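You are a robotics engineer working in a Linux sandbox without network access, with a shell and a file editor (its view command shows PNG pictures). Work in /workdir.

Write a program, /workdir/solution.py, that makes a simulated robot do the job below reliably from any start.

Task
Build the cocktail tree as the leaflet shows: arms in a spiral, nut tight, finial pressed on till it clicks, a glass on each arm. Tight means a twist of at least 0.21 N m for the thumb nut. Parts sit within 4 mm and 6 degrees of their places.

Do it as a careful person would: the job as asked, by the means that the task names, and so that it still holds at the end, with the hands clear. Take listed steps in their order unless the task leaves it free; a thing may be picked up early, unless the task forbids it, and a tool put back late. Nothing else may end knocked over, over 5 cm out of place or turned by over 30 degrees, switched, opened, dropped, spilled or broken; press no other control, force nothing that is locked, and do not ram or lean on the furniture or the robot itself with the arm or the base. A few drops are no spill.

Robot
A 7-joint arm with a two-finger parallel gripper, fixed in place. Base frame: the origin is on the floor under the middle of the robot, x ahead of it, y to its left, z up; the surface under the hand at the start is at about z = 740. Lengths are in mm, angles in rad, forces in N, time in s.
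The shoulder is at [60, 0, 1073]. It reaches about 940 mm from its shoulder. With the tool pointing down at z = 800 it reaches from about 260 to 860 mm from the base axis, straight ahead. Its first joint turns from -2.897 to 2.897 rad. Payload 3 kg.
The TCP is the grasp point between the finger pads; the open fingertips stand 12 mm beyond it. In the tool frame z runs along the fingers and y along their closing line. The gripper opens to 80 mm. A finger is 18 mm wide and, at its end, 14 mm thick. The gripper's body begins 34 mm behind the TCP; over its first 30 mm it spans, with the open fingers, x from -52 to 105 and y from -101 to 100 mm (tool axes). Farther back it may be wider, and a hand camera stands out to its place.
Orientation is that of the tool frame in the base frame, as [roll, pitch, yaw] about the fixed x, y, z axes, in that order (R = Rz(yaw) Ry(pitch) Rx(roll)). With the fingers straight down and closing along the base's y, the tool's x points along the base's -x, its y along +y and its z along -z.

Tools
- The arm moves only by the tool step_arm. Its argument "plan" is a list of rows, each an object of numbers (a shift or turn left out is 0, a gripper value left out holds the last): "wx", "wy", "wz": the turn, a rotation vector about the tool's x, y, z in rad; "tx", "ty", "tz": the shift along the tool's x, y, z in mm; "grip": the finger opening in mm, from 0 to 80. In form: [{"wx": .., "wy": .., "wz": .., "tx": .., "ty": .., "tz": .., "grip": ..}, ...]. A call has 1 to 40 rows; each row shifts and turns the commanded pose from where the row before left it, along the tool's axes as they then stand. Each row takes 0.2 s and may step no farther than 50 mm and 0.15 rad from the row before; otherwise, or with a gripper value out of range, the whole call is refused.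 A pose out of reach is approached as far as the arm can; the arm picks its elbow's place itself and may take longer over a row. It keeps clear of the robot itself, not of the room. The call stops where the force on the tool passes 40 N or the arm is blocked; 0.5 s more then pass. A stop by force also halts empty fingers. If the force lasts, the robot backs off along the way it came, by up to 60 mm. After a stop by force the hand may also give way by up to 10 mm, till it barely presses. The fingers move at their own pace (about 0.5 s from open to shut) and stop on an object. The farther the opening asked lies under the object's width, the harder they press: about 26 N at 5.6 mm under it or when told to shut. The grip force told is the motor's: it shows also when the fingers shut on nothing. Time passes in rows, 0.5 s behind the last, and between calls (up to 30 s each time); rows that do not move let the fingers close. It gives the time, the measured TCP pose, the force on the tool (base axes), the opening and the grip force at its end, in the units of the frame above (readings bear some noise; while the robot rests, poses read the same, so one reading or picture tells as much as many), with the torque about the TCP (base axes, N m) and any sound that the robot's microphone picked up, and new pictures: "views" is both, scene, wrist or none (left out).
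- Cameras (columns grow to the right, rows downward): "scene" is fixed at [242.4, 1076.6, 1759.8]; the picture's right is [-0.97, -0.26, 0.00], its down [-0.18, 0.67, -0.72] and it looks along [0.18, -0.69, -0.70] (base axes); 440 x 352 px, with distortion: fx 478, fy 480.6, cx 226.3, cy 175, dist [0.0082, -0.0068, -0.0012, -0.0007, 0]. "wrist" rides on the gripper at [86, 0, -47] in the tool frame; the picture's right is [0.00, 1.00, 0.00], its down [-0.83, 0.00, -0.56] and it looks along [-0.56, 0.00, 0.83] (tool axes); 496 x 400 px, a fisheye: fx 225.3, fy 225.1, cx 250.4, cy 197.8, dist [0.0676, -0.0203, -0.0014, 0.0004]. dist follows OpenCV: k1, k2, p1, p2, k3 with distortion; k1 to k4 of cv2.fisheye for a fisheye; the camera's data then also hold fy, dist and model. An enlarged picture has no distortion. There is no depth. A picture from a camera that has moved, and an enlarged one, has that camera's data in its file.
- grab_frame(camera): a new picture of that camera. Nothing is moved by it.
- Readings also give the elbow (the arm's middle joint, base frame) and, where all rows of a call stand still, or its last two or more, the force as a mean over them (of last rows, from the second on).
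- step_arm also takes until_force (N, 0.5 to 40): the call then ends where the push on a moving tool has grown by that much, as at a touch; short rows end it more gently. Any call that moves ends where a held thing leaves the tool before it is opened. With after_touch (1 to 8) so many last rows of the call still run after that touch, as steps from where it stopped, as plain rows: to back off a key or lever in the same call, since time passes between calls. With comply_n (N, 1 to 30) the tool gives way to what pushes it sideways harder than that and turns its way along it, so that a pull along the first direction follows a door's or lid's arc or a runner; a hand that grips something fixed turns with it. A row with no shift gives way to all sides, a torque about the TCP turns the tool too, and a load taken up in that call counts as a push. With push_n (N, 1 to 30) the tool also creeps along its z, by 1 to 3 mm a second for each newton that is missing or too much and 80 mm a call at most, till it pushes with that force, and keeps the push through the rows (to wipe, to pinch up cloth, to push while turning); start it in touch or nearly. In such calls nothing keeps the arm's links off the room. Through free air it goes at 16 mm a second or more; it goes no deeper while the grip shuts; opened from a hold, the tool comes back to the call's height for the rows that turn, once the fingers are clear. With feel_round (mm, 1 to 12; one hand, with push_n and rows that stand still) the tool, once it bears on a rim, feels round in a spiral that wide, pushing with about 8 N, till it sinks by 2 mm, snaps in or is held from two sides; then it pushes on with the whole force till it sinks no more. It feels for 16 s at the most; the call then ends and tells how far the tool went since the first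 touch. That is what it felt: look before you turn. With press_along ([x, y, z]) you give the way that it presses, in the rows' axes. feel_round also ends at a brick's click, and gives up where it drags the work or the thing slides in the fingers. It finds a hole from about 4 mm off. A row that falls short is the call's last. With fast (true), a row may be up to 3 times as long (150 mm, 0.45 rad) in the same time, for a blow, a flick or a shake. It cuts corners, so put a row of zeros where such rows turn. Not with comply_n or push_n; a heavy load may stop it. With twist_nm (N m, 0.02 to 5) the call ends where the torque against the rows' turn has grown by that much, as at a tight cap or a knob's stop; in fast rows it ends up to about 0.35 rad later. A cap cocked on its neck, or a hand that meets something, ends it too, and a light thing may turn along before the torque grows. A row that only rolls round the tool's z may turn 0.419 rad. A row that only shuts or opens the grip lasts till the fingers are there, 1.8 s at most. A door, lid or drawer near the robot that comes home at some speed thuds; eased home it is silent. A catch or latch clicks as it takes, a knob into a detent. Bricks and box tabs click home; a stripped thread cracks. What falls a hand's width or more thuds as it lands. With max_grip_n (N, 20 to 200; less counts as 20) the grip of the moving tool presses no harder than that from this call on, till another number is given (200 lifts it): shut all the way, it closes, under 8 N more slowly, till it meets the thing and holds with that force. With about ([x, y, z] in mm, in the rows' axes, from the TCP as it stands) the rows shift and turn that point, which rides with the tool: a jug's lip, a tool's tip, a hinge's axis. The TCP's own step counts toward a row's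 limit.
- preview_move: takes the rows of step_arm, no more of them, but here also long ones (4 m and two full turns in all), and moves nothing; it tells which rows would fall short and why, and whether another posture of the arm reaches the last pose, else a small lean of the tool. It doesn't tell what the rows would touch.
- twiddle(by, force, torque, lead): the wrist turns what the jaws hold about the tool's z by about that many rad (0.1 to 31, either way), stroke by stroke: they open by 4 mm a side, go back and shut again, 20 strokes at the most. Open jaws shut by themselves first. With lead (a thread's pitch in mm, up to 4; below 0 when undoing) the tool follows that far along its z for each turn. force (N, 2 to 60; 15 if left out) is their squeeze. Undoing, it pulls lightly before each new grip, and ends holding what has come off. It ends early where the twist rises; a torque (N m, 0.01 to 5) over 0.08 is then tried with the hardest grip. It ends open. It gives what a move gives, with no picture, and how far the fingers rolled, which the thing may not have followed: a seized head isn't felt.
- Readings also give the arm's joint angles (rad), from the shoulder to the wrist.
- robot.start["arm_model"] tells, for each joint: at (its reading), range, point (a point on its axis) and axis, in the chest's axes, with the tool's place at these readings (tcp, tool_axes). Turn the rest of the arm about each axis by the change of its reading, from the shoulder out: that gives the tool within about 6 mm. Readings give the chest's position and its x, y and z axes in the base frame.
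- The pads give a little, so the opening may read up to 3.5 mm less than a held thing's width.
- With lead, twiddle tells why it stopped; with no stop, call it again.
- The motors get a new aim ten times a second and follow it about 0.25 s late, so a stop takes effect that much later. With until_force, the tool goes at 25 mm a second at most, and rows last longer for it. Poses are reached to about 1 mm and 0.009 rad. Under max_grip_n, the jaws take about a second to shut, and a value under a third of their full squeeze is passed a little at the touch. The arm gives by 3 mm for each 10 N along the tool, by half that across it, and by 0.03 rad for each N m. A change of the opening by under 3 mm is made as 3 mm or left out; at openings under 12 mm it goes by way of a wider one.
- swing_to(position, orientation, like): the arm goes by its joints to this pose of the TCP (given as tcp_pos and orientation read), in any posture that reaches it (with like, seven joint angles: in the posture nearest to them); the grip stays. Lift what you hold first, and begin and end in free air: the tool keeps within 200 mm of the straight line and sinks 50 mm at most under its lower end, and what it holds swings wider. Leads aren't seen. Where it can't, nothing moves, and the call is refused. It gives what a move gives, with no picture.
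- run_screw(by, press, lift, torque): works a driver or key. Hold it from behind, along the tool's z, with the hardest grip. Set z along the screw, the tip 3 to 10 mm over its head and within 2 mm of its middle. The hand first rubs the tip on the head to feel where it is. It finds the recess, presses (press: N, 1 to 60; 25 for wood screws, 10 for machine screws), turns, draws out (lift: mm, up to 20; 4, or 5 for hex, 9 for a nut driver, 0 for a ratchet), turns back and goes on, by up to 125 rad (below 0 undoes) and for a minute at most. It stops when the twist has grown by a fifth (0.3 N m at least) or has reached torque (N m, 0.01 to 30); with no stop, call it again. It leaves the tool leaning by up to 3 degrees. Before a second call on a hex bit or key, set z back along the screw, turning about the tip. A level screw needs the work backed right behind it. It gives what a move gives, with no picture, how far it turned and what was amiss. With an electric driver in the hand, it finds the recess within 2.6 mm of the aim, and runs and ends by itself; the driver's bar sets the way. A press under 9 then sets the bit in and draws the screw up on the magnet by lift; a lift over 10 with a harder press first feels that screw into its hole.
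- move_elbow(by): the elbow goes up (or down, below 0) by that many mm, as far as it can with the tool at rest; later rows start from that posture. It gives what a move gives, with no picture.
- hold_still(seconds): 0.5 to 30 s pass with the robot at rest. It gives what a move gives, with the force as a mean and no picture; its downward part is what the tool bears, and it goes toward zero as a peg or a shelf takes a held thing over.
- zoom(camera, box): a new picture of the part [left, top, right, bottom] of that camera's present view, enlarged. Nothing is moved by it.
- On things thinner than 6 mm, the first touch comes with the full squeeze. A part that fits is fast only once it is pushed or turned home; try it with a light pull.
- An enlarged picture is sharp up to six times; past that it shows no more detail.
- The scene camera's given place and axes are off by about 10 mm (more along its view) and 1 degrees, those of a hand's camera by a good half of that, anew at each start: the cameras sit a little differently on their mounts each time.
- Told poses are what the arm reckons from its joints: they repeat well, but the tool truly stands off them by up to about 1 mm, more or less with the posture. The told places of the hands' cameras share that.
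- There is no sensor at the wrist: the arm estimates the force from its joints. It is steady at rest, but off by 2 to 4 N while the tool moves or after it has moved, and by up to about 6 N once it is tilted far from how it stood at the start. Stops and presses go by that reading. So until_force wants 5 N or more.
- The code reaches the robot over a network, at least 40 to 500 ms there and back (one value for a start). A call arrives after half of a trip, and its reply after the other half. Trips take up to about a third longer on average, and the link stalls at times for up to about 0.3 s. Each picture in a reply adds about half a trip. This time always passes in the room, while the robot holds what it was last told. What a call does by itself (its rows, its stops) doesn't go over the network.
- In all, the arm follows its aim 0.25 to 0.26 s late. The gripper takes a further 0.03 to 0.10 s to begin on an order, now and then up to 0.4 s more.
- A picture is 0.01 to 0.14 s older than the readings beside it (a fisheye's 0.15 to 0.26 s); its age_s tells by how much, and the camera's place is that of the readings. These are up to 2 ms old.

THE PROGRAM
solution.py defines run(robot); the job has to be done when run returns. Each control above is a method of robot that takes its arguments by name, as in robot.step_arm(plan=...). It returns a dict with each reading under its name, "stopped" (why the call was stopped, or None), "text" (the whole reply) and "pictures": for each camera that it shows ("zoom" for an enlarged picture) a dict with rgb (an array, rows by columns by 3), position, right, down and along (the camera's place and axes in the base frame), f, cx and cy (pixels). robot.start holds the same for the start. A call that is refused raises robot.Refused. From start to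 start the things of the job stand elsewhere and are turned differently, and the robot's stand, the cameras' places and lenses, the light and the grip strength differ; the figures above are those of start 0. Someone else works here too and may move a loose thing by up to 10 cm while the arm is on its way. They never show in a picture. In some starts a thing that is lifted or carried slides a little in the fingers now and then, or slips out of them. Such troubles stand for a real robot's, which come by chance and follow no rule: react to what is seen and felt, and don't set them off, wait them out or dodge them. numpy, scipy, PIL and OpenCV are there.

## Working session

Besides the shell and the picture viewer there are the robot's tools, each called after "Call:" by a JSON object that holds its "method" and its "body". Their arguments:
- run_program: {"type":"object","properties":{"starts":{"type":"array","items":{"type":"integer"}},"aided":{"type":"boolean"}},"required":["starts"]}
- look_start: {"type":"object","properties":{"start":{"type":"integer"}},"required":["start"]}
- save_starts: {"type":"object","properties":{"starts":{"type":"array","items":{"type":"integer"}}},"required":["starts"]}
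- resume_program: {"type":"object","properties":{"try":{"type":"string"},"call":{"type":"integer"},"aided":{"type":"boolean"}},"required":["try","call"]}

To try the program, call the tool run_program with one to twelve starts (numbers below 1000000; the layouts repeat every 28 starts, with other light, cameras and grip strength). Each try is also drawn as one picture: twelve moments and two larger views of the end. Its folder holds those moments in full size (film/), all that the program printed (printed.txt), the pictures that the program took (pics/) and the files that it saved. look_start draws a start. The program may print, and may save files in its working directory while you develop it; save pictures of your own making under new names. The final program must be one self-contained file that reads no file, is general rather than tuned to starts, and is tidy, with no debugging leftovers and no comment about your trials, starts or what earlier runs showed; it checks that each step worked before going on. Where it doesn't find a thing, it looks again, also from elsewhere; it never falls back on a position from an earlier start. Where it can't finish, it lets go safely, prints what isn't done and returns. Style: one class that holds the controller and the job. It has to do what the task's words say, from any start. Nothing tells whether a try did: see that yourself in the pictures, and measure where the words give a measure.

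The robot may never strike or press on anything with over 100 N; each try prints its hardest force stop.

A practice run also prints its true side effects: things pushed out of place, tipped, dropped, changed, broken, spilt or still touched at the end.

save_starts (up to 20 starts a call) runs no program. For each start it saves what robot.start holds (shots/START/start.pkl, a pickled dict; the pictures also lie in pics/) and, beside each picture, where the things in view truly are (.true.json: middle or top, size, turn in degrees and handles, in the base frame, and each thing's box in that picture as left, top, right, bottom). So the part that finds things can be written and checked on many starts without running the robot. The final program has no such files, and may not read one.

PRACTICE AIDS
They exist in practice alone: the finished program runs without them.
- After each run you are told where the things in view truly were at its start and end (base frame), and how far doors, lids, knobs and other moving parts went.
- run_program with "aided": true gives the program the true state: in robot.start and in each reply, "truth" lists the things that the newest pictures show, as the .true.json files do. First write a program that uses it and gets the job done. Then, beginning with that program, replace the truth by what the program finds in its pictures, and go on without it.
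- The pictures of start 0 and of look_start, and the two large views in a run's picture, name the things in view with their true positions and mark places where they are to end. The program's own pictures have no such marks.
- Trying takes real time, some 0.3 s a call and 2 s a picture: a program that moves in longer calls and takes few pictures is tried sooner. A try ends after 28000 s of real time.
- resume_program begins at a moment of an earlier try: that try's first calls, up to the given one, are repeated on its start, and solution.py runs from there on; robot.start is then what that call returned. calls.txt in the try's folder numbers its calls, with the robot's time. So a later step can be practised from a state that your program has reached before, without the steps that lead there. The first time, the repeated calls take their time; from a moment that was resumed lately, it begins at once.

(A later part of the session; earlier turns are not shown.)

```bash
cd /workdir && sed -n 1,420p src/e_ctl.py
```

```text
class CocktailTree:
    """The controller and the job. A setback raises RuntimeError, and the step is tried anew."""

    def __init__(self, robot):
        self.robot = robot
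        self.reply = robot.start
        self.lens = robot.start["pictures"]["wrist"]
        self.tint = table_tint(self.lens["rgb"])
        self.mount = np.zeros(6)
        self.foot = self.room = None
        self.first_angle = 0.0
        self.parts, self.doubted, self.balked, self.built = [], [], [], []
        self.held = None
        self.at_tree = self.clicked = self.fell_short = False
        joints = self.reply["joint angles"]
        self.yaw = joints[0] + joints[2] - joints[6]
        self.adopt_pose()

    # ---------------------------------------------------------------- motion

    @property
    def tcp(self):
        return np.array(self.reply["tcp_pos"], float)

    @property
    def gap(self):
        return self.reply["finger_gap"]

    def call(self, control, **arguments):
        self.reply = getattr(self.robot, control)(**arguments)
        self.clicked |= any(line.startswith("heard") and ("snap" in line or "click" in line)
                            for line in self.reply["text"].splitlines())
        return self.reply

    def adopt_pose(self):
        """Takes the measured pose for the commanded one, as the arm does after a stop."""
        self.aim, self.axes = self.tcp, read_axes(self.reply)
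        self.yaw += wrap(bearing(self.axes[:, 1]) - PI / 2 - self.yaw)
        self.tilt = np.arctan2(self.axes[:, 2] @ heading(self.yaw), -self.axes[2, 2])

    def rows_through(self, poses, step):
        """Rows that lead through (position, yaw, tilt) poses; the aim goes to the last."""
        rows = []
        for pose in poses:
            start = np.r_[self.aim, self.yaw, self.tilt]
            way = np.r_[pose] - start
            count = int(max(1, np.ceil(np.linalg.norm(way[:3]) / step), np.ceil(np.hypot(*way[3:]) / 0.13)))
            for i in range(1, count + 1):
                *position, self.yaw, self.tilt = start + way * i / count
                axes = hand_axes(self.yaw, self.tilt)
                shift = (position - self.aim) @ self.axes
                spin = Rotation.from_matrix(self.axes.T @ axes).as_rotvec()
                rows.append(dict(zip(("tx", "ty", "tz", "wx", "wy", "wz"), map(float, (*shift, *spin)))))
                self.aim, self.axes = np.array(position), axes
        return rows

    def follow(self, poses, step=45.0, grip=None, **options):
        """Moves through the poses and tells whether the hand got to the last."""
        rows = self.rows_through(poses, step)
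        if grip is not None:
            rows[0]["grip"] = float(grip)
        for first in range(0, len(rows), 40):
            reply = self.call("step_arm", plan=rows[first:first + 40], **options)
            self.fell_short = "out of reach" in reply["text"]
            if reply["stopped"] or self.fell_short:
                self.adopt_pose()
                return False
        return True

    def move(self, position, yaw=None, tilt=None, **options):
        return self.follow([(position, self.yaw if yaw is None else yaw, self.tilt if tilt is None else tilt)], **options)

    def rise(self, height, **options):
        return self.move(self.aim + height * UP, **options)

    def lower_to(self, z, force=8.0):
        """Goes straight down to a height; tells whether it got there without a touch."""
        return self.move(at_height(self.aim, z), step=5.0, until_force=force)

    def settle(self, position, yaw, tilt, point=np.zeros(3)):
        """Eases the hand to a pose close by, and works off the arm's own error at a point of the tool frame."""
        goal = position + hand_axes(yaw, tilt) @ point
        free = self.move(position, yaw, tilt, **({"until_force": 12} if position[2] < self.aim[2] - 8 else {}))
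        for _ in range(2):
            miss = goal - self.tcp - read_axes(self.reply) @ point
            if free and np.linalg.norm(miss[:2]) > 0.55:
                free = self.move(self.aim + 0.7 * miss.clip(-2, 2))
        self.check_hold()
        if not free:
            raise RuntimeError("the hand met something at the tree")

        self.call("step_arm", plan=[{"grip": float(opening)}])

    def load(self):
        """The held part as balls in the tool frame."""
        points = self.held.origin + rims_of(self.held.kind) @ self.held.axes.T
        return np.column_stack([points, np.zeros(len(points))])

    def body_at(self, position, yaw, tilt, opening, swivel=0.3, loaded=False):
        """The balls of the hand, its load and the forearm at a pose, and the reach to spare."""
        axes = hand_axes(yaw, tilt)
        limbs, spans = zip(*[forearm(position, axes, angle) for angle in (0, -swivel, swivel)])
        carried = [HAND, fingers(opening)] + ([self.load()] if loaded and self.held is not None else [])
        reach = min(STRETCHED - spans[0], apart(position - WRIST_BACK * axes[:, 2], SHOULDER) - FOLDED)
        return np.vstack([placed(np.vstack(carried), position, axes), *limbs]), reach

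    def clearance(self, position, yaw, tilt, opening, columns):
        """How far the robot at a pose is from the columns, the room and the ends of its reach."""
        balls, reach = self.body_at(position, yaw, tilt, opening)
        twist = abs(yaw - bearing(position - SHOULDER) - PI / 4)
        return min(column_gaps(columns, balls).min(), room_gaps(self.room, balls).min() - 6, reach,
                   12 + 30 * max(0.0, 2.9 - twist), 18 + 40 * wrist_bend(position, hand_axes(yaw, tilt)))

    def travel(self, position, yaw, tilt, grip=None):
        """Goes to a pose in an arc about the robot, away from the walls and over all that stands in the way."""
        self.raise_elbow()
        columns = self.obstacles()
        opening = max(self.gap, grip or 0)
        ends = np.array([[apart(p, SHOULDER), bearing(p - SHOULDER), p[2], *angles]
                         for p, *angles in ((self.aim, self.yaw, self.tilt), (position, yaw, tilt))])
        count = int(np.ceil(max(apart(self.aim, position) / 36, np.linalg.norm(np.diff(ends[:, 3:], axis=0)) / 0.125, 1)))
        poses = []
        for i, (radius, azimuth, z, *angles) in enumerate(np.linspace(*ends, count + 1)):
            point = at_height(SHOULDER + radius * heading(azimuth), z)
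            for _ in range(30):
                balls, reach = self.body_at(point, *angles, opening, 0.6, True)
                if i in (0, count) or (room_gaps(self.room, balls).min() > 25 and reach > 0):
                    break
                inward = at_height(SHOULDER + 400 * heading(bearing(self.foot - SHOULDER)), z) - point
                point = point + 8 * unit(inward)
            poses.append((point + max(0.0, clear_lift(columns, balls)) * UP, *angles))
        heights = ndimage.maximum_filter1d([pose[0][2] for pose in poses], 3)
        poses = [(at_height(point, z), *angles) for (point, *angles), z in zip(poses, heights)]
        arrived = self.follow(poses + [(position, yaw, tilt)], grip=grip)
        self.check_hold()
        if not arrived:
            raise RuntimeError("the arm was stopped on its way")
        self.raise_elbow()

    def raise_elbow(self):
        """Brings the elbow back over the line to the hand if it has wandered aside."""
        if abs((self.reply["elbow"] - SHOULDER) @ heading(bearing(self.aim - SHOULDER) + PI / 2)) > 120:
            self.call("move_elbow", by=200)
            self.adopt_pose()
        if np.linalg.norm(self.aim - self.tcp) > 2.0:
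            self.adopt_pose()

    def unwind(self, stuck=False):
        """Undoes a twist of the upper arm or the wrist, high above the table."""
        joints = self.reply["joint angles"]
        if abs(joints[2]) < 0.8 and abs(joints[4]) < 2.0 and not stuck:
            return
        azimuth = bearing(self.aim - SHOULDER)
        position = at_height(SHOULDER + np.clip(apart(self.aim, SHOULDER), 420, 520) * heading(azimuth), TABLE + 310)
        yaw = np.clip(self.yaw, azimuth - 1.5, azimuth + 3.0)
        try:
            self.travel(position, yaw, 0.0)
        except RuntimeError:
            if not self.fell_short or self.aim[2] < TABLE + 150:
                raise
        orientation = Rotation.from_matrix(hand_axes(yaw, 0.0)).as_euler("xyz")
        try:
            self.call("swing_to", position=position.tolist(), orientation=orientation.tolist(),
                      like=np.array([azimuth, 0.0, 0.0, 2.3, 0.0, 0.9, azimuth - yaw]).tolist())
        except self.robot.Refused:
            return
        self.yaw = yaw
        self.adopt_pose()
        self.check_hold()

    # ---------------------------------------------------------------- seeing

    def view_of(self, picture):
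        told = np.array(picture["position"], float), picture_axes(picture)
        tool = told[1] @ CAMERA_AXES.T
        rgb = picture["rgb"].astype(np.float32)
        view = Record(told=told, tool=tool, tcp=told[0] - tool @ CAMERA_PLACE, gap=self.gap, rgb=rgb,
                      tone=cv2.GaussianBlur(np.sqrt(rgb), (0, 0), 0.8),
                      focus=np.array([picture["f"], picture.get("fy", picture["f"])]),
                      centre=np.array([picture["cx"], picture["cy"]]),
                      dist=picture["dist"] if picture.get("model") == "fisheye" else None)
        return mounted(view, self.mount)

    def look(self):
        return self.view_of(self.robot.grab_frame(camera="wrist")["pictures"]["wrist"])

    def look_closely(self, *balls):
        """An enlarged picture that holds the balls, each a centre and a radius."""
        tool = read_axes(self.reply)
        lens = self.view_of(self.lens)
        lens.eye, lens.axes = posed(self.tcp + tool @ CAMERA_PLACE, tool @ CAMERA_AXES, self.mount)
        rim = np.vstack([lens.axes.T[:2], -lens.axes.T[:2]])
        pixels = project(lens, np.vstack([centre + radius * rim for centre, radius in balls]))
        size = np.array(lens.rgb.shape[1::-1])
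        middle = (pixels.min(0) + pixels.max(0)) / 2
        half = np.clip(np.ptp(pixels, axis=0) / 2, 38, 150)
        middle = np.clip(middle, half, size - half)
        box = [int(edge) for edge in (*(middle - half), *(middle + half))]
        return self.view_of(self.robot.zoom(camera="wrist", box=box)["pictures"]["zoom"])

    def look_at_part(self, kind, origin, axes, slack):
        """An enlarged picture of a part at a pose, with some room about it."""
        radius, height = BULK[kind]
        if kind == "arm":
            return self.look_closely((origin + axes @ [0, 0, 6], HUB_RADIUS + slack),
                                     (origin + axes @ [ARM_SPAN, 0, 6], CUP_RADIUS + slack))
        middle = origin + (kind != "finial") * height / 2 * axes[:, 2]
        return self.look_closely((middle, np.hypot(radius, height / 2) + slack))

    def bring_camera(self, point, back, z, yaw, tilt):
        """Takes the camera to a level distance behind a point, with the TCP at a height."""
        self.travel(at_height(point - back * heading(yaw) - hand_axes(yaw, tilt) @ CAMERA_PLACE, z), yaw, tilt)

    def take_stock(self):
        view = self.look()
        to_do = [kind for kind, _ in STEPS[len(self.built):]]
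        upright = sum(not part.tipped for part in self.loose("glass"))
        self.parts = spot_parts(view, self.tint, self.tree(self.built), self.parts, set(to_do) == {"glass"} and upright < len(to_do))
        return view

    # -------------------------------------------------- the tree and the table

    def seat(self, kind, tier):
        """Where a part belongs on the tree."""
        angle = self.first_angle + tier * 2 * PI / TIERS
        place = self.foot + (COLLAR_TOP + tier * (ARM_HEIGHT + SPACER_HEIGHT)) * UP
        shift = {"arm": 0 * UP, "spacer": ARM_HEIGHT * UP, "nut": ARM_HEIGHT * UP,
                 "finial": (TABLE + FINIAL_HOME - BALL_RADIUS - place[2]) * UP,
                 "glass": ARM_SPAN * heading(angle) + CUP_FLOOR * UP}[kind]
        return new_part(kind, place + shift, angle)

    def tree(self, steps):
        """The columns of the tree with these steps done."""
        x, y, _ = self.foot
        return np.vstack([[x, y, FOOT_RADIUS, TABLE + FOOT_EDGE + 6], [x, y, HUB_RADIUS, TABLE + STUD_TOP],
                          *[columns_of(self.seat(*step)) for step in steps]])

    def obstacles(self, besides=None):
        return np.vstack([self.tree(self.built), *[columns_of(part) for part in self.parts if part is not besides]])

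    def find_foot(self):
        """Spots the tree's foot, from further places if need be."""
        foot = spot_foot(self.view_of(self.lens), self.tint)
        self.move(at_height(self.aim, max(self.aim[2], TABLE + 310)))
        for azimuth in (0.0, 0.4, -0.4, 0.0):
            if foot is None:
                self.move(at_height(SHOULDER + 400 * heading(azimuth), TABLE + 340), azimuth, -0.2)
                foot = spot_foot(self.look(), self.tint)
        if foot is None:
            raise RuntimeError("the tree's foot is not in sight")
        self.foot = foot
        self.room = Record(origin=foot, axes=turn(bearing(foot - SHOULDER) * UP), low=[-200, -320], high=[200, 320],
                           walls=[], leaflet=None)
        self.unwind()

    def calibrate(self):
        """Finds how the camera sits on its mount, and the foot's exact place, from all round the foot."""
        azimuth = bearing(self.foot - SHOULDER)
        views = []
        for spin, back, height in ((-1.7, 95, 270), (0, 12, 260), (0, 130, 320), (1.7, 95, 270), (2.6, 10, 260)):
            self.bring_camera(self.foot, back, TABLE + height, azimuth + spin, 0.0)
            views.append(self.look_closely((self.foot + 8 * UP, 90), (self.foot + 190 * UP, 30)))
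        mount, foot, agreeing = fit_mount(views, self.foot)
        if agreeing < 4:
            self.foot = foot if agreeing > 1 else self.foot
            raise RuntimeError("the pictures of the foot do not agree")
        self.mount, self.foot = mount, foot

    def read_hexagon(self):
        """Lets the first arm point along that flat of the pole which best faces the robot."""
        home = bearing(SHOULDER - self.foot)
        self.bring_camera(self.foot, 0, TABLE + STUD_TOP + 70, self.yaw, -0.2)
        view = self.look_closely((self.foot + HEX_TOP * UP, 15))
        fit = locate([view], pole_outline, self.foot, LEVEL, [4, 4, 0.2, 0, 0, 0.55], 0.45, 7)
        if fit.share < 0.62:
            self.bring_camera(self.foot, 0, self.aim[2], workable(self.yaw + 1.2, self.foot), -0.2)
            raise RuntimeError("the pole's flats are not to be seen")
        self.first_angle = home + wrap(bearing(fit.axes[:, 0]) - home, PI / 3)

    def refind_tree(self):
        """Finds the tree's place and turn anew, in case it has been moved."""
        self.bring_camera(self.foot, 40, TABLE + 310, workable(self.yaw + 0.8, self.foot), 0.0)
        view = self.look_closely((self.foot, 180))
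        rim = locate([view], foot_outline, self.foot, LEVEL, [112, 112, 0.5, 0, 0, 0], 4.0)
        if rim.share > 0.5:
            self.foot = at_height(rim.origin, TABLE)
        arms = [self.seat(*step) for step in self.built if step[0] == "arm"]
        if not arms:
            return self.read_hexagon()
        fit = locate([view], arm_outline, *frame_of(arms[-1]), [3, 3, 3, 0, 0.05, 0.8], 2.0, 80)
        if fit.share > 0.45:
            self.first_angle += wrap(bearing(fit.axes[:, 0]) - arms[-1].angle)

    def look_out(self, along, across, facing):
        """Takes stock from high above a place that is given in the table's frame."""
        point = self.room.origin + self.room.axes @ [along, np.clip(across, self.room.low[1] + 180, self.room.high[1] - 180), 0]
        point = SHOULDER + min(apart(point, SHOULDER), 680) * heading(bearing(point - SHOULDER))
        self.travel(at_height(point, TABLE + 310), bearing(self.room.axes[:, 0]) + facing, -0.3, grip=80)
        return self.take_stock()

    def survey(self):
        """Charts the room and lists the loose parts."""
        views = []
        for lookout in LOOKOUTS:
            views.append(self.look_out(*lookout))
            if len(views) > 1:
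                self.room = chart_room(views, self.tint, self.foot)
            counted = all(len(self.loose(kind)) >= sum(step[0] == kind for step in STEPS) for kind in GRIPS)
            if len(views) >= 4 and counted:
                break

    def loose(self, kind):
        """The loose parts of a kind, nearest the tree first; doubtful ones come last."""
        def doubts(part):
            return sum(other.kind == kind and apart(other.place, part.place) < 15 for other in self.doubted)

        parts = [part for part in self.parts if part.kind == kind and doubts(part) < 2]
        return sorted(parts, key=lambda part: apart(columns_of(part), self.foot).min() + 1000 * (doubts(part) + part.tipped))

    def search(self, kind):
        for lookout in LOOKOUTS:
            if not self.loose(kind):
                self.look_out(*lookout)
        if not self.loose(kind):
            self.doubted = []
            raise RuntimeError(f"no {kind} is in sight")

    # ---------------------------------------------------------- taking parts

    def best_grasp(self, part, columns, spare=False):
        """The clearest grasp that lets a part go on the tree; a spare grasp only serves to shift it."""
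        grip, grasps = GRIPS[part.kind], []
        yaws, tilts = grip.yaws, SPARE_TILTS if spare else grip.tilts
        if (part.tipped or part.kind == "finial") and not part.exact:
            yaws, tilts = ALL_ROUND, SPARE_TILTS
        elif part.tipped:
            yaws, tilts = ([0, PI], tilts) if spare else ([PI], LYING[part.kind].tilts)
        elif spare:
            yaws = ALL_ROUND
        hook = spare and part.kind == "arm"
        opening = 0 if hook else grip.opening + 6 * (spare and part.kind == "finial")
        for tilt in tilts:
            for yaw in workable(part.angle + np.array(yaws), part.place):
                position = hook_place(part.place + ARM_SPAN * heading(part.angle), yaw, tilt) if hook else grip_place(part, yaw, tilt)
                clearance = self.clearance(position, yaw, tilt, opening, columns)
                balks = sum(apart(other.position, position) < 15 and np.hypot(other.yaw - yaw, other.tilt - tilt) < 0.4
                            for other in self.balked)
                askew = part.kind == "finial" and part.exact and abs(np.sin(yaw - part.angle)) > 0.3
                merit = min(clearance, 22) - 20 * abs(tilt - tilts[0]) - 1.5 * abs(yaw - self.yaw) - 30 * balks - 15 * askew
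                grasps.append(Record(position=position, yaw=yaw, tilt=tilt, opening=opening, clearance=clearance,
                                     spare=spare, merit=merit + 100 * min(clearance - LEAST_CLEARANCE, 0)))
        return max(grasps, key=lambda grasp: grasp.merit)

    def plan_grasp(self, part):
        columns = self.obstacles(part)
        grasp = self.best_grasp(part, columns)
        if grasp.clearance >= LEAST_CLEARANCE:
            return grasp
        return max(grasp, self.best_grasp(part, columns, True), key=lambda option: option.clearance)

    def choose(self, kind):
        """The next part of a kind: the nearest that can be taken as it lies, if there is one."""
        self.search(kind)
        for part in self.loose(kind):
            if self.best_grasp(part, self.obstacles(part)).clearance >= LEAST_CLEARANCE:
                return part
        return max(self.loose(kind), key=lambda part: min(self.plan_grasp(part).clearance, 15))

    def reach_for(self, part):
        """Brings the hand over a part, looking on the way; gives the part as it now lies, and its grasp."""
        self.unwind()
        grasp = self.plan_grasp(part)
        if grasp.clearance < 0:
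            self.doubted.append(part)
            raise RuntimeError(f"the hand has no room to take the {part.kind}")
        self.travel(at_height(grasp.position, TABLE + 175), grasp.yaw, grasp.tilt, grip=grasp.opening)
        self.take_stock()
        near = [other for other in self.parts if other.kind == part.kind and apart(other.place, part.place) < 125]
        if not near:
            raise RuntimeError(f"the {part.kind} is no longer there")
        part = min(near, key=lambda other: apart(other.place, part.place))
        grasp = self.plan_grasp(part)
        for _ in range(3):
            if grasp.clearance < 0:
                break
            self.travel(grasp.position + 65 * UP, grasp.yaw, grasp.tilt, grip=grasp.opening)
            fit = locate_part(self.look_at_part(part.kind, *frame_of(part), 14 + 26 * part.tipped), part)
            if fit.share < LEAST_SHARE[part.kind]:
                self.doubted.append(part)
                raise RuntimeError(f"the {part.kind} is not where it seemed")
            vars(part).update(vars(new_part(part.kind, fit.place, fit.angle, tipped=fit.tipped, exact=True)))
            grasp = self.plan_grasp(part)
            if grasp.clearance >= 0 and np.hypot(grasp.yaw - self.yaw, grasp.tilt - self.tilt) < 0.35:
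                return part, grasp
        raise RuntimeError(f"the hand has no room to take the {part.kind}")

    def descend(self, grasp):
        self.move(grasp.position + 45 * UP, grasp.yaw, grasp.tilt, grip=grasp.opening)
        self.lower_to(grasp.position[2] + 4)
        if self.aim[2] > grasp.position[2] + 4.5 or not self.move(self.aim + grasp.position - self.tcp, until_force=10):
            self.balked.append(grasp)
            raise RuntimeError("the fingers met something on their way down")

    def grab(self, part, grasp):
        self.descend(grasp)
        self.set_grip(0)
        if not -4 < self.gap - GRIPS[part.kind].width < (12 if grasp.spare else 4):
            self.set_grip(grasp.opening)
            raise RuntimeError(f"the fingers missed the {part.kind}")
        tool = read_axes(self.reply)
        origin, axes = frame_of(part)
        self.held = Record(kind=part.kind, angle=part.angle - self.yaw, width=min(self.gap, GRIPS[part.kind].width + 1),
                           grasp=grasp, tipped=part.tipped and grasp.spare, astray=part.tipped or grasp.spare,
                           origin=(origin - self.tcp) @ tool * [1, 0, 1], axes=tool.T @ axes)
        self.parts = [other for other in self.parts if other is not part]

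    def check_hold(self):
        if self.held is not None and self.gap < self.held.width - min(5.0, self.held.width / 2):
            kind, self.held = self.held.kind, None
```

```bash
cd /workdir && sed -n 421,830p src/e_ctl.py
```

```text
            raise RuntimeError(f"the {kind} slipped out of the fingers")

    def release(self, opening):
        self.set_grip(opening)
        self.held = None

    def open_spots(self, near):
        """Places on the table where the hand has room to work, the best first."""
        room = self.room
        grid = np.mgrid[room.low[0] + 70:room.high[0] - 140:25, room.low[1] + 140:room.high[1] - 140:25, :1]
        spots = room.origin + grid.reshape(3, -1).T @ room.axes.T
        spots = spots[(np.abs(apart(spots, SHOULDER) - 520) < 170) & (apart(spots, self.foot) > 240)]
        balls = np.column_stack([spots, np.zeros(len(spots))])
        free = np.minimum(column_gaps(self.obstacles(), balls), room_gaps(room, balls) - 40)
        return spots[np.argsort(0.1 * apart(spots, near) - free.clip(None, 130))]

    def resting_pose(self, spot, yaw):
        """The hand pose that has the held part on the table: as it lay, or as upright as the camera allows."""
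        held = self.held
        upright = np.clip(self.holding_pose(spot, yaw)[2], -0.9, 0.9)
        for tilt in np.arange(held.grasp.tilt if held.tipped or held.kind == "finial" else upright, -1.0, -0.03):
            axes = hand_axes(yaw, tilt)
            height = max(fingertip_height(tilt), -placed(self.load(), 0, axes)[:, 2].min() - 1)
            if tilt < 0 or placed(HAND, height * UP, axes)[:, 2].min() > 7:
                break
        shift = 0 if held.tipped else axes @ held.origin
        return at_height(spot - shift, TABLE + height), yaw, tilt

    def put_down(self):
        """Sets the held part on an open spot, turned so that it is easy to take."""
        held, columns = self.held, self.obstacles()
        last = max(i for i, step in enumerate(STEPS) if step[0] == held.kind)
        crowded = np.vstack([columns, self.tree(STEPS[:last])])
        options = []
        for spot, aside in product(self.open_spots(self.aim)[:100], (1.0, -1.0, 0.0, 2.0, -2.0)):
            part = new_part(held.kind, spot, bearing(SHOULDER - spot) + aside, tipped=held.tipped, score=0.9, exact=True)
            pose = self.resting_pose(spot, workable(part.angle - held.angle, spot))
            clearance = self.clearance(*pose, held.grasp.opening, columns)
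            options.append((min(clearance, self.best_grasp(part, crowded).clearance), part, pose))
            if options[-1][0] > 18:
                break
        _, part, (position, yaw, tilt) = max(options, key=lambda option: option[0])
        self.travel(position + 45 * UP, yaw, tilt)
        self.lower_to(position[2], 6.0)
        self.release(held.grasp.opening)
        self.rise(70)
        self.parts.append(part)

    def drag(self, arm, grasp):
        """Hooks the shut fingers into an arm's cup and draws it towards an open spot, standing up on the way."""
        self.parts = [other for other in self.parts if other is not arm]
        columns, cup = self.obstacles(), arm.place + ARM_SPAN * heading(arm.angle)
        options = []
        for spot, ease in product(self.open_spots(cup)[:40], (1.0, 0.5, 0.0)):
            shift = (spot - cup) * min(1.0, 170 / apart(spot, cup))
            way = [(cup + share * shift, grasp.tilt * (1 - share * ease)) for share in np.linspace(0.2, 1, 5)]
            poses = [(hook_place(point, grasp.yaw, tilt), grasp.yaw, tilt) for point, tilt in way]
            track = np.array([[*point, 30.0] for point in np.linspace(cup, cup + shift, 10)])
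            clearances = [self.clearance(*pose, 0, columns) for pose in poses]
            options.append((min(column_gaps(columns, track).min(), 20, *clearances) + 0.1 * min(clearances[-1], 22), shift, poses))
        _, shift, poses = max(options, key=lambda option: option[0])
        self.descend(grasp)
        offset = self.aim - grasp.position
        self.follow([(position + offset, *angles) for position, *angles in poses], step=12.0, until_force=15)
        self.move(self.aim - 5 * unit(shift))
        self.rise(160)
        self.take_stock()

    def shift(self, part, grasp):
        """Brings a part that is under the hand to a handier place."""
        if grasp.spare and part.kind == "arm":
            self.drag(part, grasp)
        else:
            self.grab(part, grasp)
            self.put_down()

    def unblock(self, part):
        """Shifts the neighbour that is most in the way of taking a part."""
        def gain(other):
            rest = [columns_of(third) for third in self.parts if third is not part and third is not other]
            columns = np.vstack([self.tree(self.built), *rest])
            return min(self.plan_grasp(other).clearance,
                       max(self.best_grasp(part, columns, spare).clearance for spare in (False, True)))

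        near = [other for other in self.parts if other is not part and apart(other.place, part.place) < 220]
        if near:
            other = max(near, key=gain)
            if gain(other) > self.plan_grasp(part).clearance + 1:
                self.shift(*self.reach_for(other))

    def take(self, kind):
        """Gets a part of a kind into the hand, first shifting it if it lies awkwardly."""
        for _ in range(5):
            part = self.choose(kind)
            if self.plan_grasp(part).clearance < LEAST_CLEARANCE:
                self.unblock(part)
            part, grasp = self.reach_for(part)
            if not grasp.spare and not part.tipped:
                return self.grab(part, grasp)
            self.shift(part, grasp)
        raise RuntimeError(f"the {kind} cannot be brought to a handy place")

    def make_room(self):
        """Shifts the parts that the growing tree would put out of the hand's reach."""
        for kind in GRIPS:
            turns = [i for i, step in enumerate(STEPS) if step[0] == kind]
            for part, index in zip(self.loose(kind), turns):
                if kind == "finial" and apart(part.place, self.foot) < 260:
                    part, _ = self.reach_for(part)
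                now, later = (max(self.best_grasp(part, self.tree(STEPS[:count]), spare).clearance
                                  for spare in (False, True)) for count in (0, index))
                if later < min(14, now - 1):
                    self.shift(*self.reach_for(part))

    # -------------------------------------------------------- building the tree

    def held_frame(self):
        tool = read_axes(self.reply)
        return self.tcp + tool @ self.held.origin, tool @ self.held.axes

    def look_in_hand(self):
        """Measures how the part sits between the fingers; one that sits badly is to be taken anew."""
        held = self.held
        origin, axes = self.held_frame()
        view = self.look_at_part(held.kind, origin, axes, 12)
        ranges, lever = ([5, 0.8, 6, 0.01, 0.12, 0.015], 50) if held.kind == "arm" else ([3, 0.8, 6, 0.02, 0.12, 0], 20)
        fit = locate([view], OUTLINES[held.kind], origin, axes, ranges, 1.2, lever)
        if fit.share < 0.72:
            wide = locate([view], OUTLINES[held.kind], origin, axes, np.array(ranges) * [3, 1, 3, 1, 3, 1], 1.8, lever)
            fit = wide if wide.share > fit.share + 0.08 else fit
        if fit.share >= LEAST_SHARE[held.kind]:
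            tool = read_axes(self.reply)
            held.origin, held.axes = (fit.origin - self.tcp) @ tool, tool.T @ fit.axes
        low, high = GRIPS[held.kind].leans
        if fit.share < LEAST_SHARE[held.kind] or not low < self.holding_pose(self.foot, 0.0)[2] < high:
            self.regrip()

    def regrip(self):
        self.held.astray = True
        raise RuntimeError(f"the {self.held.kind} sits badly in the fingers")

    def holding_pose(self, origin, yaw):
        """The hand pose that has the held part upright at a place; an arm takes its turn from yaw too."""
        tilt = np.arctan2(-self.held.axes[0, 2], -self.held.axes[2, 2])
        if self.held.kind == "arm":
            yaw -= wrap(bearing(hand_axes(0.0, tilt) @ self.held.axes[:, 0]) - PI)
        return origin - hand_axes(yaw, tilt) @ self.held.origin, yaw, tilt

    def align(self, origin, yaw):
        """Brings the held part upright to a place close by."""
        self.settle(*self.holding_pose(origin, yaw), self.held.origin)

    def sink(self, z, force):
        """Lowers the held part to a height or a touch; gives how far above that height it is."""
        self.lower_to(self.aim[2] + z - self.held_frame()[0][2], force)
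        self.check_hold()
        return self.held_frame()[0][2] - z

    def threaded(self, z, force):
        """Lowers the held part along the pole, and gives the height at which it is then seen."""
        self.sink(z, force)
        self.look_in_hand()
        return self.held_frame()[0][2]

    def over_stud(self, yaw):
        """Measures the stud's place with the hand turned as it will be there, and brings the part over it."""
        position, turned, tilt = self.holding_pose(self.foot + (STUD_TOP + 28) * UP, yaw)
        self.bring_camera(self.foot, 15, position[2], turned, tilt)
        view = self.look_closely((self.foot + STUD_TOP * UP, 16))
        fit = locate([view], stud_outline, self.foot, LEVEL, [6, 6, 0.2, 0, 0, 0], 0.4)
        if fit.share < 0.62:
            self.refind_tree()
            raise RuntimeError("the stud is not where it was")
        self.foot = at_height(fit.origin, TABLE)
        self.at_tree = True
        self.move(*self.holding_pose(self.foot + (STUD_TOP + 28) * UP, yaw))
        self.check_hold()
        self.look_in_hand()
        self.align(self.foot + (STUD_TOP + 4) * UP, yaw)

    def let_go(self, opening):
        self.release(opening)
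        self.rise(60)

    def fit_arm(self, seat):
        yaw = workable(seat.angle + PI, self.foot)
        self.over_stud(yaw)
        if self.threaded(TABLE + STUD_FOOT + 3, 8.0) > TABLE + STUD_FOOT + 12:
            raise RuntimeError("the arm's hub caught on the stud")
        self.align(self.foot + (STUD_FOOT + 3) * UP, yaw)
        if self.threaded(max(TABLE + HEX_TOP - 7, seat.place[2] + 1), 10.0) > TABLE + HEX_TOP - 1.5:
            raise RuntimeError("the arm's hub caught on the pole")
        for _ in range(3):
            if self.sink(min(seat.place[2] + 0.5, self.held_frame()[0][2]), 12.0) < 4:
                break
            self.look_in_hand()
            self.align(at_height(self.foot, self.held_frame()[0][2] + 1), yaw)
        self.let_go(GRIPS["arm"].opening)

    def fit_spacer(self, seat):
        self.over_stud(bearing(self.foot - SHOULDER))
        self.lower_to(TABLE + STUD_TOP - 29.5, 10.0)
        self.check_hold()
        if self.held_frame()[0][2] > TABLE + STUD_FOOT + 3:
            raise RuntimeError("the spacer caught on the stud")
        self.let_go(GRIPS["spacer"].opening)

    def fit_nut(self, seat):
        self.over_stud(bearing(self.foot - SHOULDER))
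        if self.sink(seat.place[2] + 4, 7.0) > 9:
            raise RuntimeError("the nut caught on the stud")
        self.let_go(GRIPS["nut"].opening)

    def tighten(self, seat, nut):
        """Runs the nut down the stud until it stands the twist, and sees that it is home."""
        grip, yaw = GRIPS["nut"], bearing(self.foot - SHOULDER)
        position = at_height(nut.origin, max(nut.origin[2], seat.place[2]) + grip.height)
        self.travel(position + 60 * UP, yaw, 0.0, grip=grip.opening)
        self.settle(position, yaw, 0.0)
        for _ in range(4):
            stopped = self.call("twiddle", by=17, force=15, torque=NUT_TORQUE, lead=THREAD_PITCH)["stopped"]
            self.adopt_pose()
            if stopped:
                break
        self.move(at_height(self.aim, seat.place[2] + grip.height))
        tight = any(self.twist_stood() >= NUT_TIGHT for _ in range(3))
        self.let_go(grip.opening)
        nut = self.find_on_tree(seat)
        if not tight or nut is None or nut.origin[2] > seat.place[2] + 3:
            raise RuntimeError("the nut is not tight yet")

    def twist_stood(self):
        """The twist that the nut stands under the hardest grip, told against the open hand's readings."""
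        def torque():
            self.follow([(self.aim, self.yaw - 0.025, 0.0)] * 4)
            return self.reply["moment"][2]

        self.set_grip(GRIPS["nut"].opening)
        free = np.mean([torque() for _ in range(3)])
        self.set_grip(0)
        return np.mean([torque() for _ in range(6)]) - free

    def roomiest_yaw(self, origin, opening, columns):
        """The yaw at which the hand is clearest of the columns while it has its part at a place."""
        def room(yaw):
            return self.clearance(*self.holding_pose(origin, yaw), opening, columns)

        yaw = max(workable(ALL_ROUND, origin), key=lambda yaw: min(room(yaw), 22) - abs(yaw - self.yaw))
        if room(yaw) < LEAST_CLEARANCE:
            self.regrip()
        return yaw

    def fit_finial(self, seat):
        home, opening = TABLE + FINIAL_HOME, GRIPS["finial"].opening
        above = self.foot + (STUD_TOP + NECK_END) * UP
        arms = np.vstack([columns_of(self.seat("arm", tier)) for tier in range(TIERS)])
        yaw = self.roomiest_yaw(at_height(self.foot, home), opening, arms)
        self.travel(*self.holding_pose(above + 22 * UP, yaw))
        self.at_tree, self.clicked = True, False
        for ahead, aside in ((0, 0), (1.5, 0), (-1.5, 0), (0, 1.5), (0, -1.5)):
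            self.look_in_hand()
            self.align(above + ahead * heading(yaw) + aside * heading(yaw + PI / 2) + 4 * UP, yaw)
            if self.sink(home - 2, 8.0) < 6:
                break
            self.rise(8)
        else:
            self.refind_tree()
            raise RuntimeError("the finial caught on the stud")
        if not self.clicked:
            self.sink(home - 12, 24.0)
        self.let_go(opening)

    def press_home(self, finial):
        """Presses the finial from above with the shut fingertips."""
        yaw, top = bearing(self.foot - SHOULDER), finial.origin + (BALL_RADIUS + 12) * UP
        self.travel(top + 30 * UP, yaw, 0.0, grip=0)
        self.settle(top + 12 * UP, yaw, 0.0)
        self.lower_to(top[2] - 16, 32.0)
        self.rise(50)
        if not self.clicked:
            raise RuntimeError("the finial does not click")

    def fit_glass(self, seat):
        yaw = self.roomiest_yaw(seat.place, 62, self.obstacles())
        self.travel(*self.holding_pose(seat.place + 62 * UP, yaw))
        view = self.look_closely((seat.place, CUP_RADIUS + 16))
        fit = locate([view], cup_outline, seat.place - CUP_FLOOR * UP, LEVEL, [10, 10, 1.5, 0.02, 0.02, 0], 1.2)
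        if fit.share < 0.55:
            self.refind_tree()
            raise RuntimeError("the arm's cup is not where it should be")
        self.first_angle += wrap(bearing(fit.origin - self.foot) - seat.angle)
        floor = fit.origin + CUP_FLOOR * UP
        self.look_in_hand()
        yaw = self.roomiest_yaw(floor, 62, self.obstacles())
        self.travel(*self.holding_pose(floor + 62 * UP, yaw))
        self.at_tree = True
        self.align(floor + 14 * UP, yaw)
        if self.sink(floor[2] - 1.5, 6.0) > 6:
            raise RuntimeError("the glass caught on the cup's rim")
        self.let_go(62)

    def find_on_tree(self, seat):
        """Looks for a part on its seat, from several sides if need be; gives its fit, or None."""
        origin = seat.place + {"finial": BALL_RADIUS, "nut": 4.0, "arm": 1.5}.get(seat.kind, 0.0) * UP
        axes = turn(seat.angle * UP)
        spin, lever = {"arm": (0.11, 50), "nut": (0.27, 15)}.get(seat.kind, (0, 25))
        for aside in (None, 0.0, 1.2, -1.2):
            if aside is not None:
                self.bring_camera(seat.place, 70, TABLE + STUD_TOP + 65, bearing(self.foot - SHOULDER) + aside, 0.0)
            view = self.look_at_part(seat.kind, origin, axes, 10)
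            ranges = [2.5, 2.5, 6, 0, 0.1 * (seat.kind == "arm"), spin]
            fit = locate([view], OUTLINES[seat.kind], origin, axes, ranges, 1.3, lever)
            if fit.share > LEAST_SHARE[seat.kind] and np.linalg.norm(fit.origin - origin) < 6.5:
                return fit
        return None

    def do_step(self, kind, tier):
        """Puts a part on the tree, unless an earlier attempt has left it there, and makes it fast."""
        fit = self.find_on_tree(self.seat(kind, tier)) if self.at_tree and self.held is None else None
        if fit is None:
            self.at_tree = False
            if self.held is None:
                self.take(kind)
            getattr(self, f"fit_{kind}")(self.seat(kind, tier))
            fit = self.find_on_tree(self.seat(kind, tier))
        if fit is None:
            self.refind_tree()
            raise RuntimeError(f"the {kind} is not on its seat")
        if kind == "arm":
            self.first_angle += wrap(bearing(fit.axes[:, 0]) - self.seat(kind, tier).angle)
        elif kind == "nut":
            self.tighten(self.seat(kind, tier), fit)
        elif kind == "finial" and not self.clicked:
            self.press_home(fit)
        self.at_tree = False
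        self.built.append((kind, tier))

    # ---------------------------------------------------------------- the job

    def recover(self):
        """Draws the hand up and out of a setback, and looks at the table."""
        self.adopt_pose()
        if self.foot is None:
            return
        stuck = self.fell_short
        load = 0.0 if self.held is None else self.aim[2] - self.held_frame()[0][2] + 10
        clear = TABLE + (STUD_TOP + 45 + load if apart(self.aim, self.foot) < 130 else 180)
        self.rise(max(0.0, clear - self.aim[2]))
        self.check_hold()
        if stuck and self.aim[2] > clear - 25:
            self.unwind(True)
        if self.held is not None and self.held.astray:
            self.at_tree = False
            self.put_down()
        elif self.held is None and self.parts:
            self.take_stock()

    def persist(self, action, *arguments):
        for attempt in range(ATTEMPTS):
            try:
                if attempt:
                    self.recover()
                return action(*arguments)
            except (RuntimeError, self.robot.Refused) as setback:
                reason = setback
                print(f"Setback: {reason}.")
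        raise RuntimeError(reason)

    def withdraw(self):
        """Sets down whatever is in the hand and draws the hand back from the table."""
        if self.held is not None:
            self.put_down()
        azimuth = bearing(self.foot - SHOULDER)
        self.travel(at_height(SHOULDER + 380 * heading(azimuth), TABLE + 320), azimuth, 0.0, grip=80)

    def build(self):
        try:
            for action in (self.find_foot, self.calibrate, self.read_hexagon, self.survey, self.make_room):
                self.persist(action)
            for step in STEPS:
                self.persist(self.do_step, *step)
            print("The cocktail tree is built.")
        except RuntimeError as setback:
            missing = [kind if kind in ("nut", "finial") else f"{kind} {tier + 1}"
                       for kind, tier in STEPS if (kind, tier) not in self.built]
            print(f"Stopped, as {setback}. Not done: {', '.join(missing)}.")
        if self.foot is not None:
            try:
                self.persist(self.recover)
                self.persist(self.withdraw)
            except RuntimeError as setback:
                print(f"The hand could not draw back, as {setback}.")
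                if self.held is not None:
                    self.lower_to(TABLE + fingertip_height(self.tilt))
                    self.let_go(self.held.grasp.opening)


def run(robot):
    CocktailTree(robot).build()
```

```bash
cd /workdir && cat dev/lg.sh; cat dev/harness.py; cat dev/off.py; cat dev/rp.py; cat dev/mk.py; ls runs | tail -15
```

```text
#!/bin/bash
# lg.sh run from to
awk -v a=$2 -v b=$3 '{n=($1=="=="||$1==">>"||$1=="fit")?$2:$1; if(n+0>=a&&n+0<=b)print}' /workdir/runs/$1*/log.txt | cut -c1-${4:-230}


# ===== dev harness
import pickle, base64, os, time, sys
np.set_printoptions(suppress=True,precision=2,linewidth=200)
os.makedirs('fits',exist_ok=True)
_log=open('log.txt','w',buffering=1)
def L(*a): print(*a,file=_log)
_STD=('time_s','tcp_pos','orientation','ft_force','moment','finger_gap','grip_force','joint angles','elbow','chest','joints allow','mean force')
class Spy:
    def __init__(s,r,n=0): s._r=r; s.n=n; s.start=r.start; s.Refused=r.Refused
    def __getattr__(s,k):
        f=getattr(s._r,k)
        def g(**kw):
            try: r=f(**kw)
            except s.Refused as e:
                L('REFUSED',k,e); raise
            s.n+=1
            if k not in('zoom','grab_frame','preview_move'):
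                fr=sys._getframe(1); names=[]
                while fr and len(names)<9:
                    names.append(fr.f_code.co_name); fr=fr.f_back
                names=[n for n in names if n not in('call','follow','move','persist','build','run','do_step','w','<module>','custom')][:3]
                ex=[l for l in r['text'].split('\n') if l and not l.startswith(_STD+('stops so far','stopped'))]
                L(f"{s.n} t{r['time_s']:.0f} {'<'.join(names)} p{r['tcp_pos']} F{r['ft_force']} Mz{r['moment'][2]} g{r['finger_gap']} e{(r['elbow']-SHOULDER)@heading(bearing(r['tcp_pos']-SHOULDER)+PI/2):.0f} q{np.round(r['joint angles'][2::2],1)}",r['stopped'] or '',ex or '')
            return r
        return g
def _draw(view,items,text='',size=420):
    im=view.rgb.astype(np.uint8); P=[]
    for outline,o,A in items:
        e=seen_edges(view,outline,o,A); P.append(project(view,o+e[:,:3]@A.T))
    P=np.vstack(P); k=size/max(im.shape[:2])
    im=cv2.resize(im,None,fx=k,fy=k,interpolation=cv2.INTER_AREA)
    for p in ((P+.5)*k-.5).clip(-1e3,1e3): cv2.circle(im,(int(p[0]*16),int(p[1]*16)),12,(0,255,255),-1,cv2.LINE_AA,4)
    cv2.putText(im,text,(3,28),0,.45,(255,255,0),1); return im[:,:,::-1]
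_locate=locate; _J=None; _best={}
def locate(views,outline,origin,axes,ranges,*a,**k):
    r=_locate(views,outline,origin,axes,ranges,*a,**k)
    name=getattr(outline,'__name__','x').replace('_outline',''); key=(_J.robot.n,name)
    if r.share>=_best.get(key,-1):
        _best[key]=r.share
        d=(r.origin-origin)@axes; w=Rotation.from_matrix(axes.T@r.axes).as_rotvec()
        L(f'   fit {_J.robot.n} {name} {sys._getframe(1).f_code.co_name} share {r.share:.2f} at {r.origin} d{d} w{np.round(w*57.3,1)}')
        cv2.imwrite(f'fits/{_J.robot.n:03d}_{name}.jpg',_draw(views[0],[(outline,r.origin,r.axes)],f'{r.share:.2f} {np.round(d,1)}'))
        if KEEP:
            v=dict(vars(views[0])); v['rgb']=cv2.imencode('.png',v['rgb'].astype(np.uint8))[1]; v.pop('tone')
            pickle.dump((v,origin,axes,ranges,a,k),open(f'fits/{_J.robot.n:03d}_{name}.pkl','wb'))
    return r
def _state(j): return {k:v for k,v in vars(j).items() if k not in('robot',)}
_persist=CocktailTree.persist
def _p(self,action,*a):
    L('==',self.robot.n,action.__name__,a,time.strftime('%M:%S'))
    pickle.dump(_state(self),open(f'state_{self.robot.n}.pkl','wb'))
    if STOP and (action.__name__,*a)==STOP: raise SystemExit
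    r=_persist(self,action,*a)
    if action.__name__=='survey':
        L('mount',self.mount*[1,1,1,57,57,57],'foot',self.foot,'first',np.degrees(self.first_angle),'room',self.room.low,self.room.high,np.degrees(bearing(self.room.axes[:,0])),self.room.walls,self.room.leaflet)
        L(' '.join(f'{p.kind[:2]}({p.place[0]:.0f},{p.place[1]:.0f}){p.score:.2f}' for p in self.parts))
    return r
CocktailTree.persist=_p
_tw=CocktailTree.twist_stood
def _tw2(self):
    r=_tw(self); L('TWIST %.2f'%r); return r
CocktailTree.twist_stood=_tw2
_print=print
def print(*a,**k):
    if 'file' not in k: _print('>>',_J.robot.n,*a,file=_log); _print(_J.robot.n,*a)
    else: _print(*a,**k)
def run(robot):
    global _J
    try:
        if STATE is None:
            _J=CocktailTree(Spy(robot)); _J.build()
        else:
            _J=CocktailTree.__new__(CocktailTree); vars(_J).update(pickle.loads(base64.b64decode(STATE))); _J.robot=Spy(robot,CALL); _J.fell_short=False
            for p in _J.parts+_J.doubted: vars(p).setdefault('tipped',False)
            custom(_J)
    except SystemExit: pass
def custom(j):
    for step in STEPS:
        if step not in j.built: j.persist(j.do_step,*step)
# offline access to the controller with a saved state
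import glob,pickle,sys,time
for _f in sorted(glob.glob('/workdir/src/?_*.py')): exec(open(_f).read())
np.set_printoptions(suppress=True,precision=2,linewidth=200)
def state(run,call):
    j=CocktailTree.__new__(CocktailTree); vars(j).update(pickle.load(open(glob.glob(f'/workdir/runs/{run}*/state_{call}.pkl')[0],'rb'))); return j
# replay helpers: pictures of a run by call number
exec(open('/workdir/dev/tl.py').read())
import re
def pics(run):
    d=glob.glob(f'/workdir/runs/{run}')[0]; calls=[l.split() for l in open(d+'/calls.txt')]
    out={}
    for name,kind in(('zoom','zoom'),('grab_frame','wrist')):
        ns=[int(c[0]) for c in calls if c[-1]==name]
        fs=sorted(f[:-5] for f in glob.glob(d+f'/pics/*_{kind}.json') if not f.endswith('true.json') and not os.path.basename(f).startswith('000'))
        if len(ns)!=len(fs): print('mismatch',run,name,len(ns),len(fs))
        out.update(zip(ns,fs))
    return out
def fits(run):
    gap=80
    for l in open(glob.glob(f'/workdir/runs/{run}')[0]+'/log.txt'):
        m=re.search(r' g([\d.]+) e',l)
        if m: gap=float(m[1])
        m=re.match(r'\s+fit (\d+) (\w+) (\S+) share (\S+) at \[(.*?)\] d\[(.*?)\] w\[(.*?)\]',l)
        if m: yield Record(n=int(m[1]),kind=m[2],fn=m[3],share=float(m[4]),at=np.array(m[5].split(),float),d=np.array(m[6].split(),float),w=np.array(m[7].split(),float),gap=gap)
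def mount_of(run): return pickle.load(open(sorted(glob.glob(f'/workdir/runs/{run}/state_*.pkl'),key=lambda f:int(f.split('_')[-1][:-4]))[-1],'rb'))['mount']
# usage: mk.py final | mk.py [stop=expr] [from=try:call] [custom=file] [keep=0]
import sys,base64,glob
src=''.join(open(f).read().rstrip('\n')+'\n\n\n' for f in sorted(glob.glob('/workdir/src/?_*.py'))).rstrip('\n')+'\n'
while '\n\n\n\n' in src: src=src.replace('\n\n\n\n','\n\n\n')
if sys.argv[1:]!=['final']:
    o=dict(a.split('=',1) for a in sys.argv[1:])
    src+=open('/workdir/dev/harness.py').read()+f"STOP={o.get('stop')}\nKEEP={o.get('keep',1)}\n"
    if 'from' in o:
        t,c=o['from'].split(':'); f=glob.glob(f'/workdir/runs/{t}*/state_{c}.pkl')[0]
        src+=f"CALL={c}\nSTATE={base64.b64encode(open(f,'rb').read())!r}\n"
    else: src+="STATE=None\n"
    if 'custom' in o: src+=open(o['custom']).read()
open('/workdir/solution.py','w').write(src); compile(src,'s','exec')
022_start4
022_start7
022_start8
023_start0
023_start1
023_start10
023_start13
023_start14
023_start15
023_start16
023_start17
023_start18
023_start2
023_start4
023_start5
```

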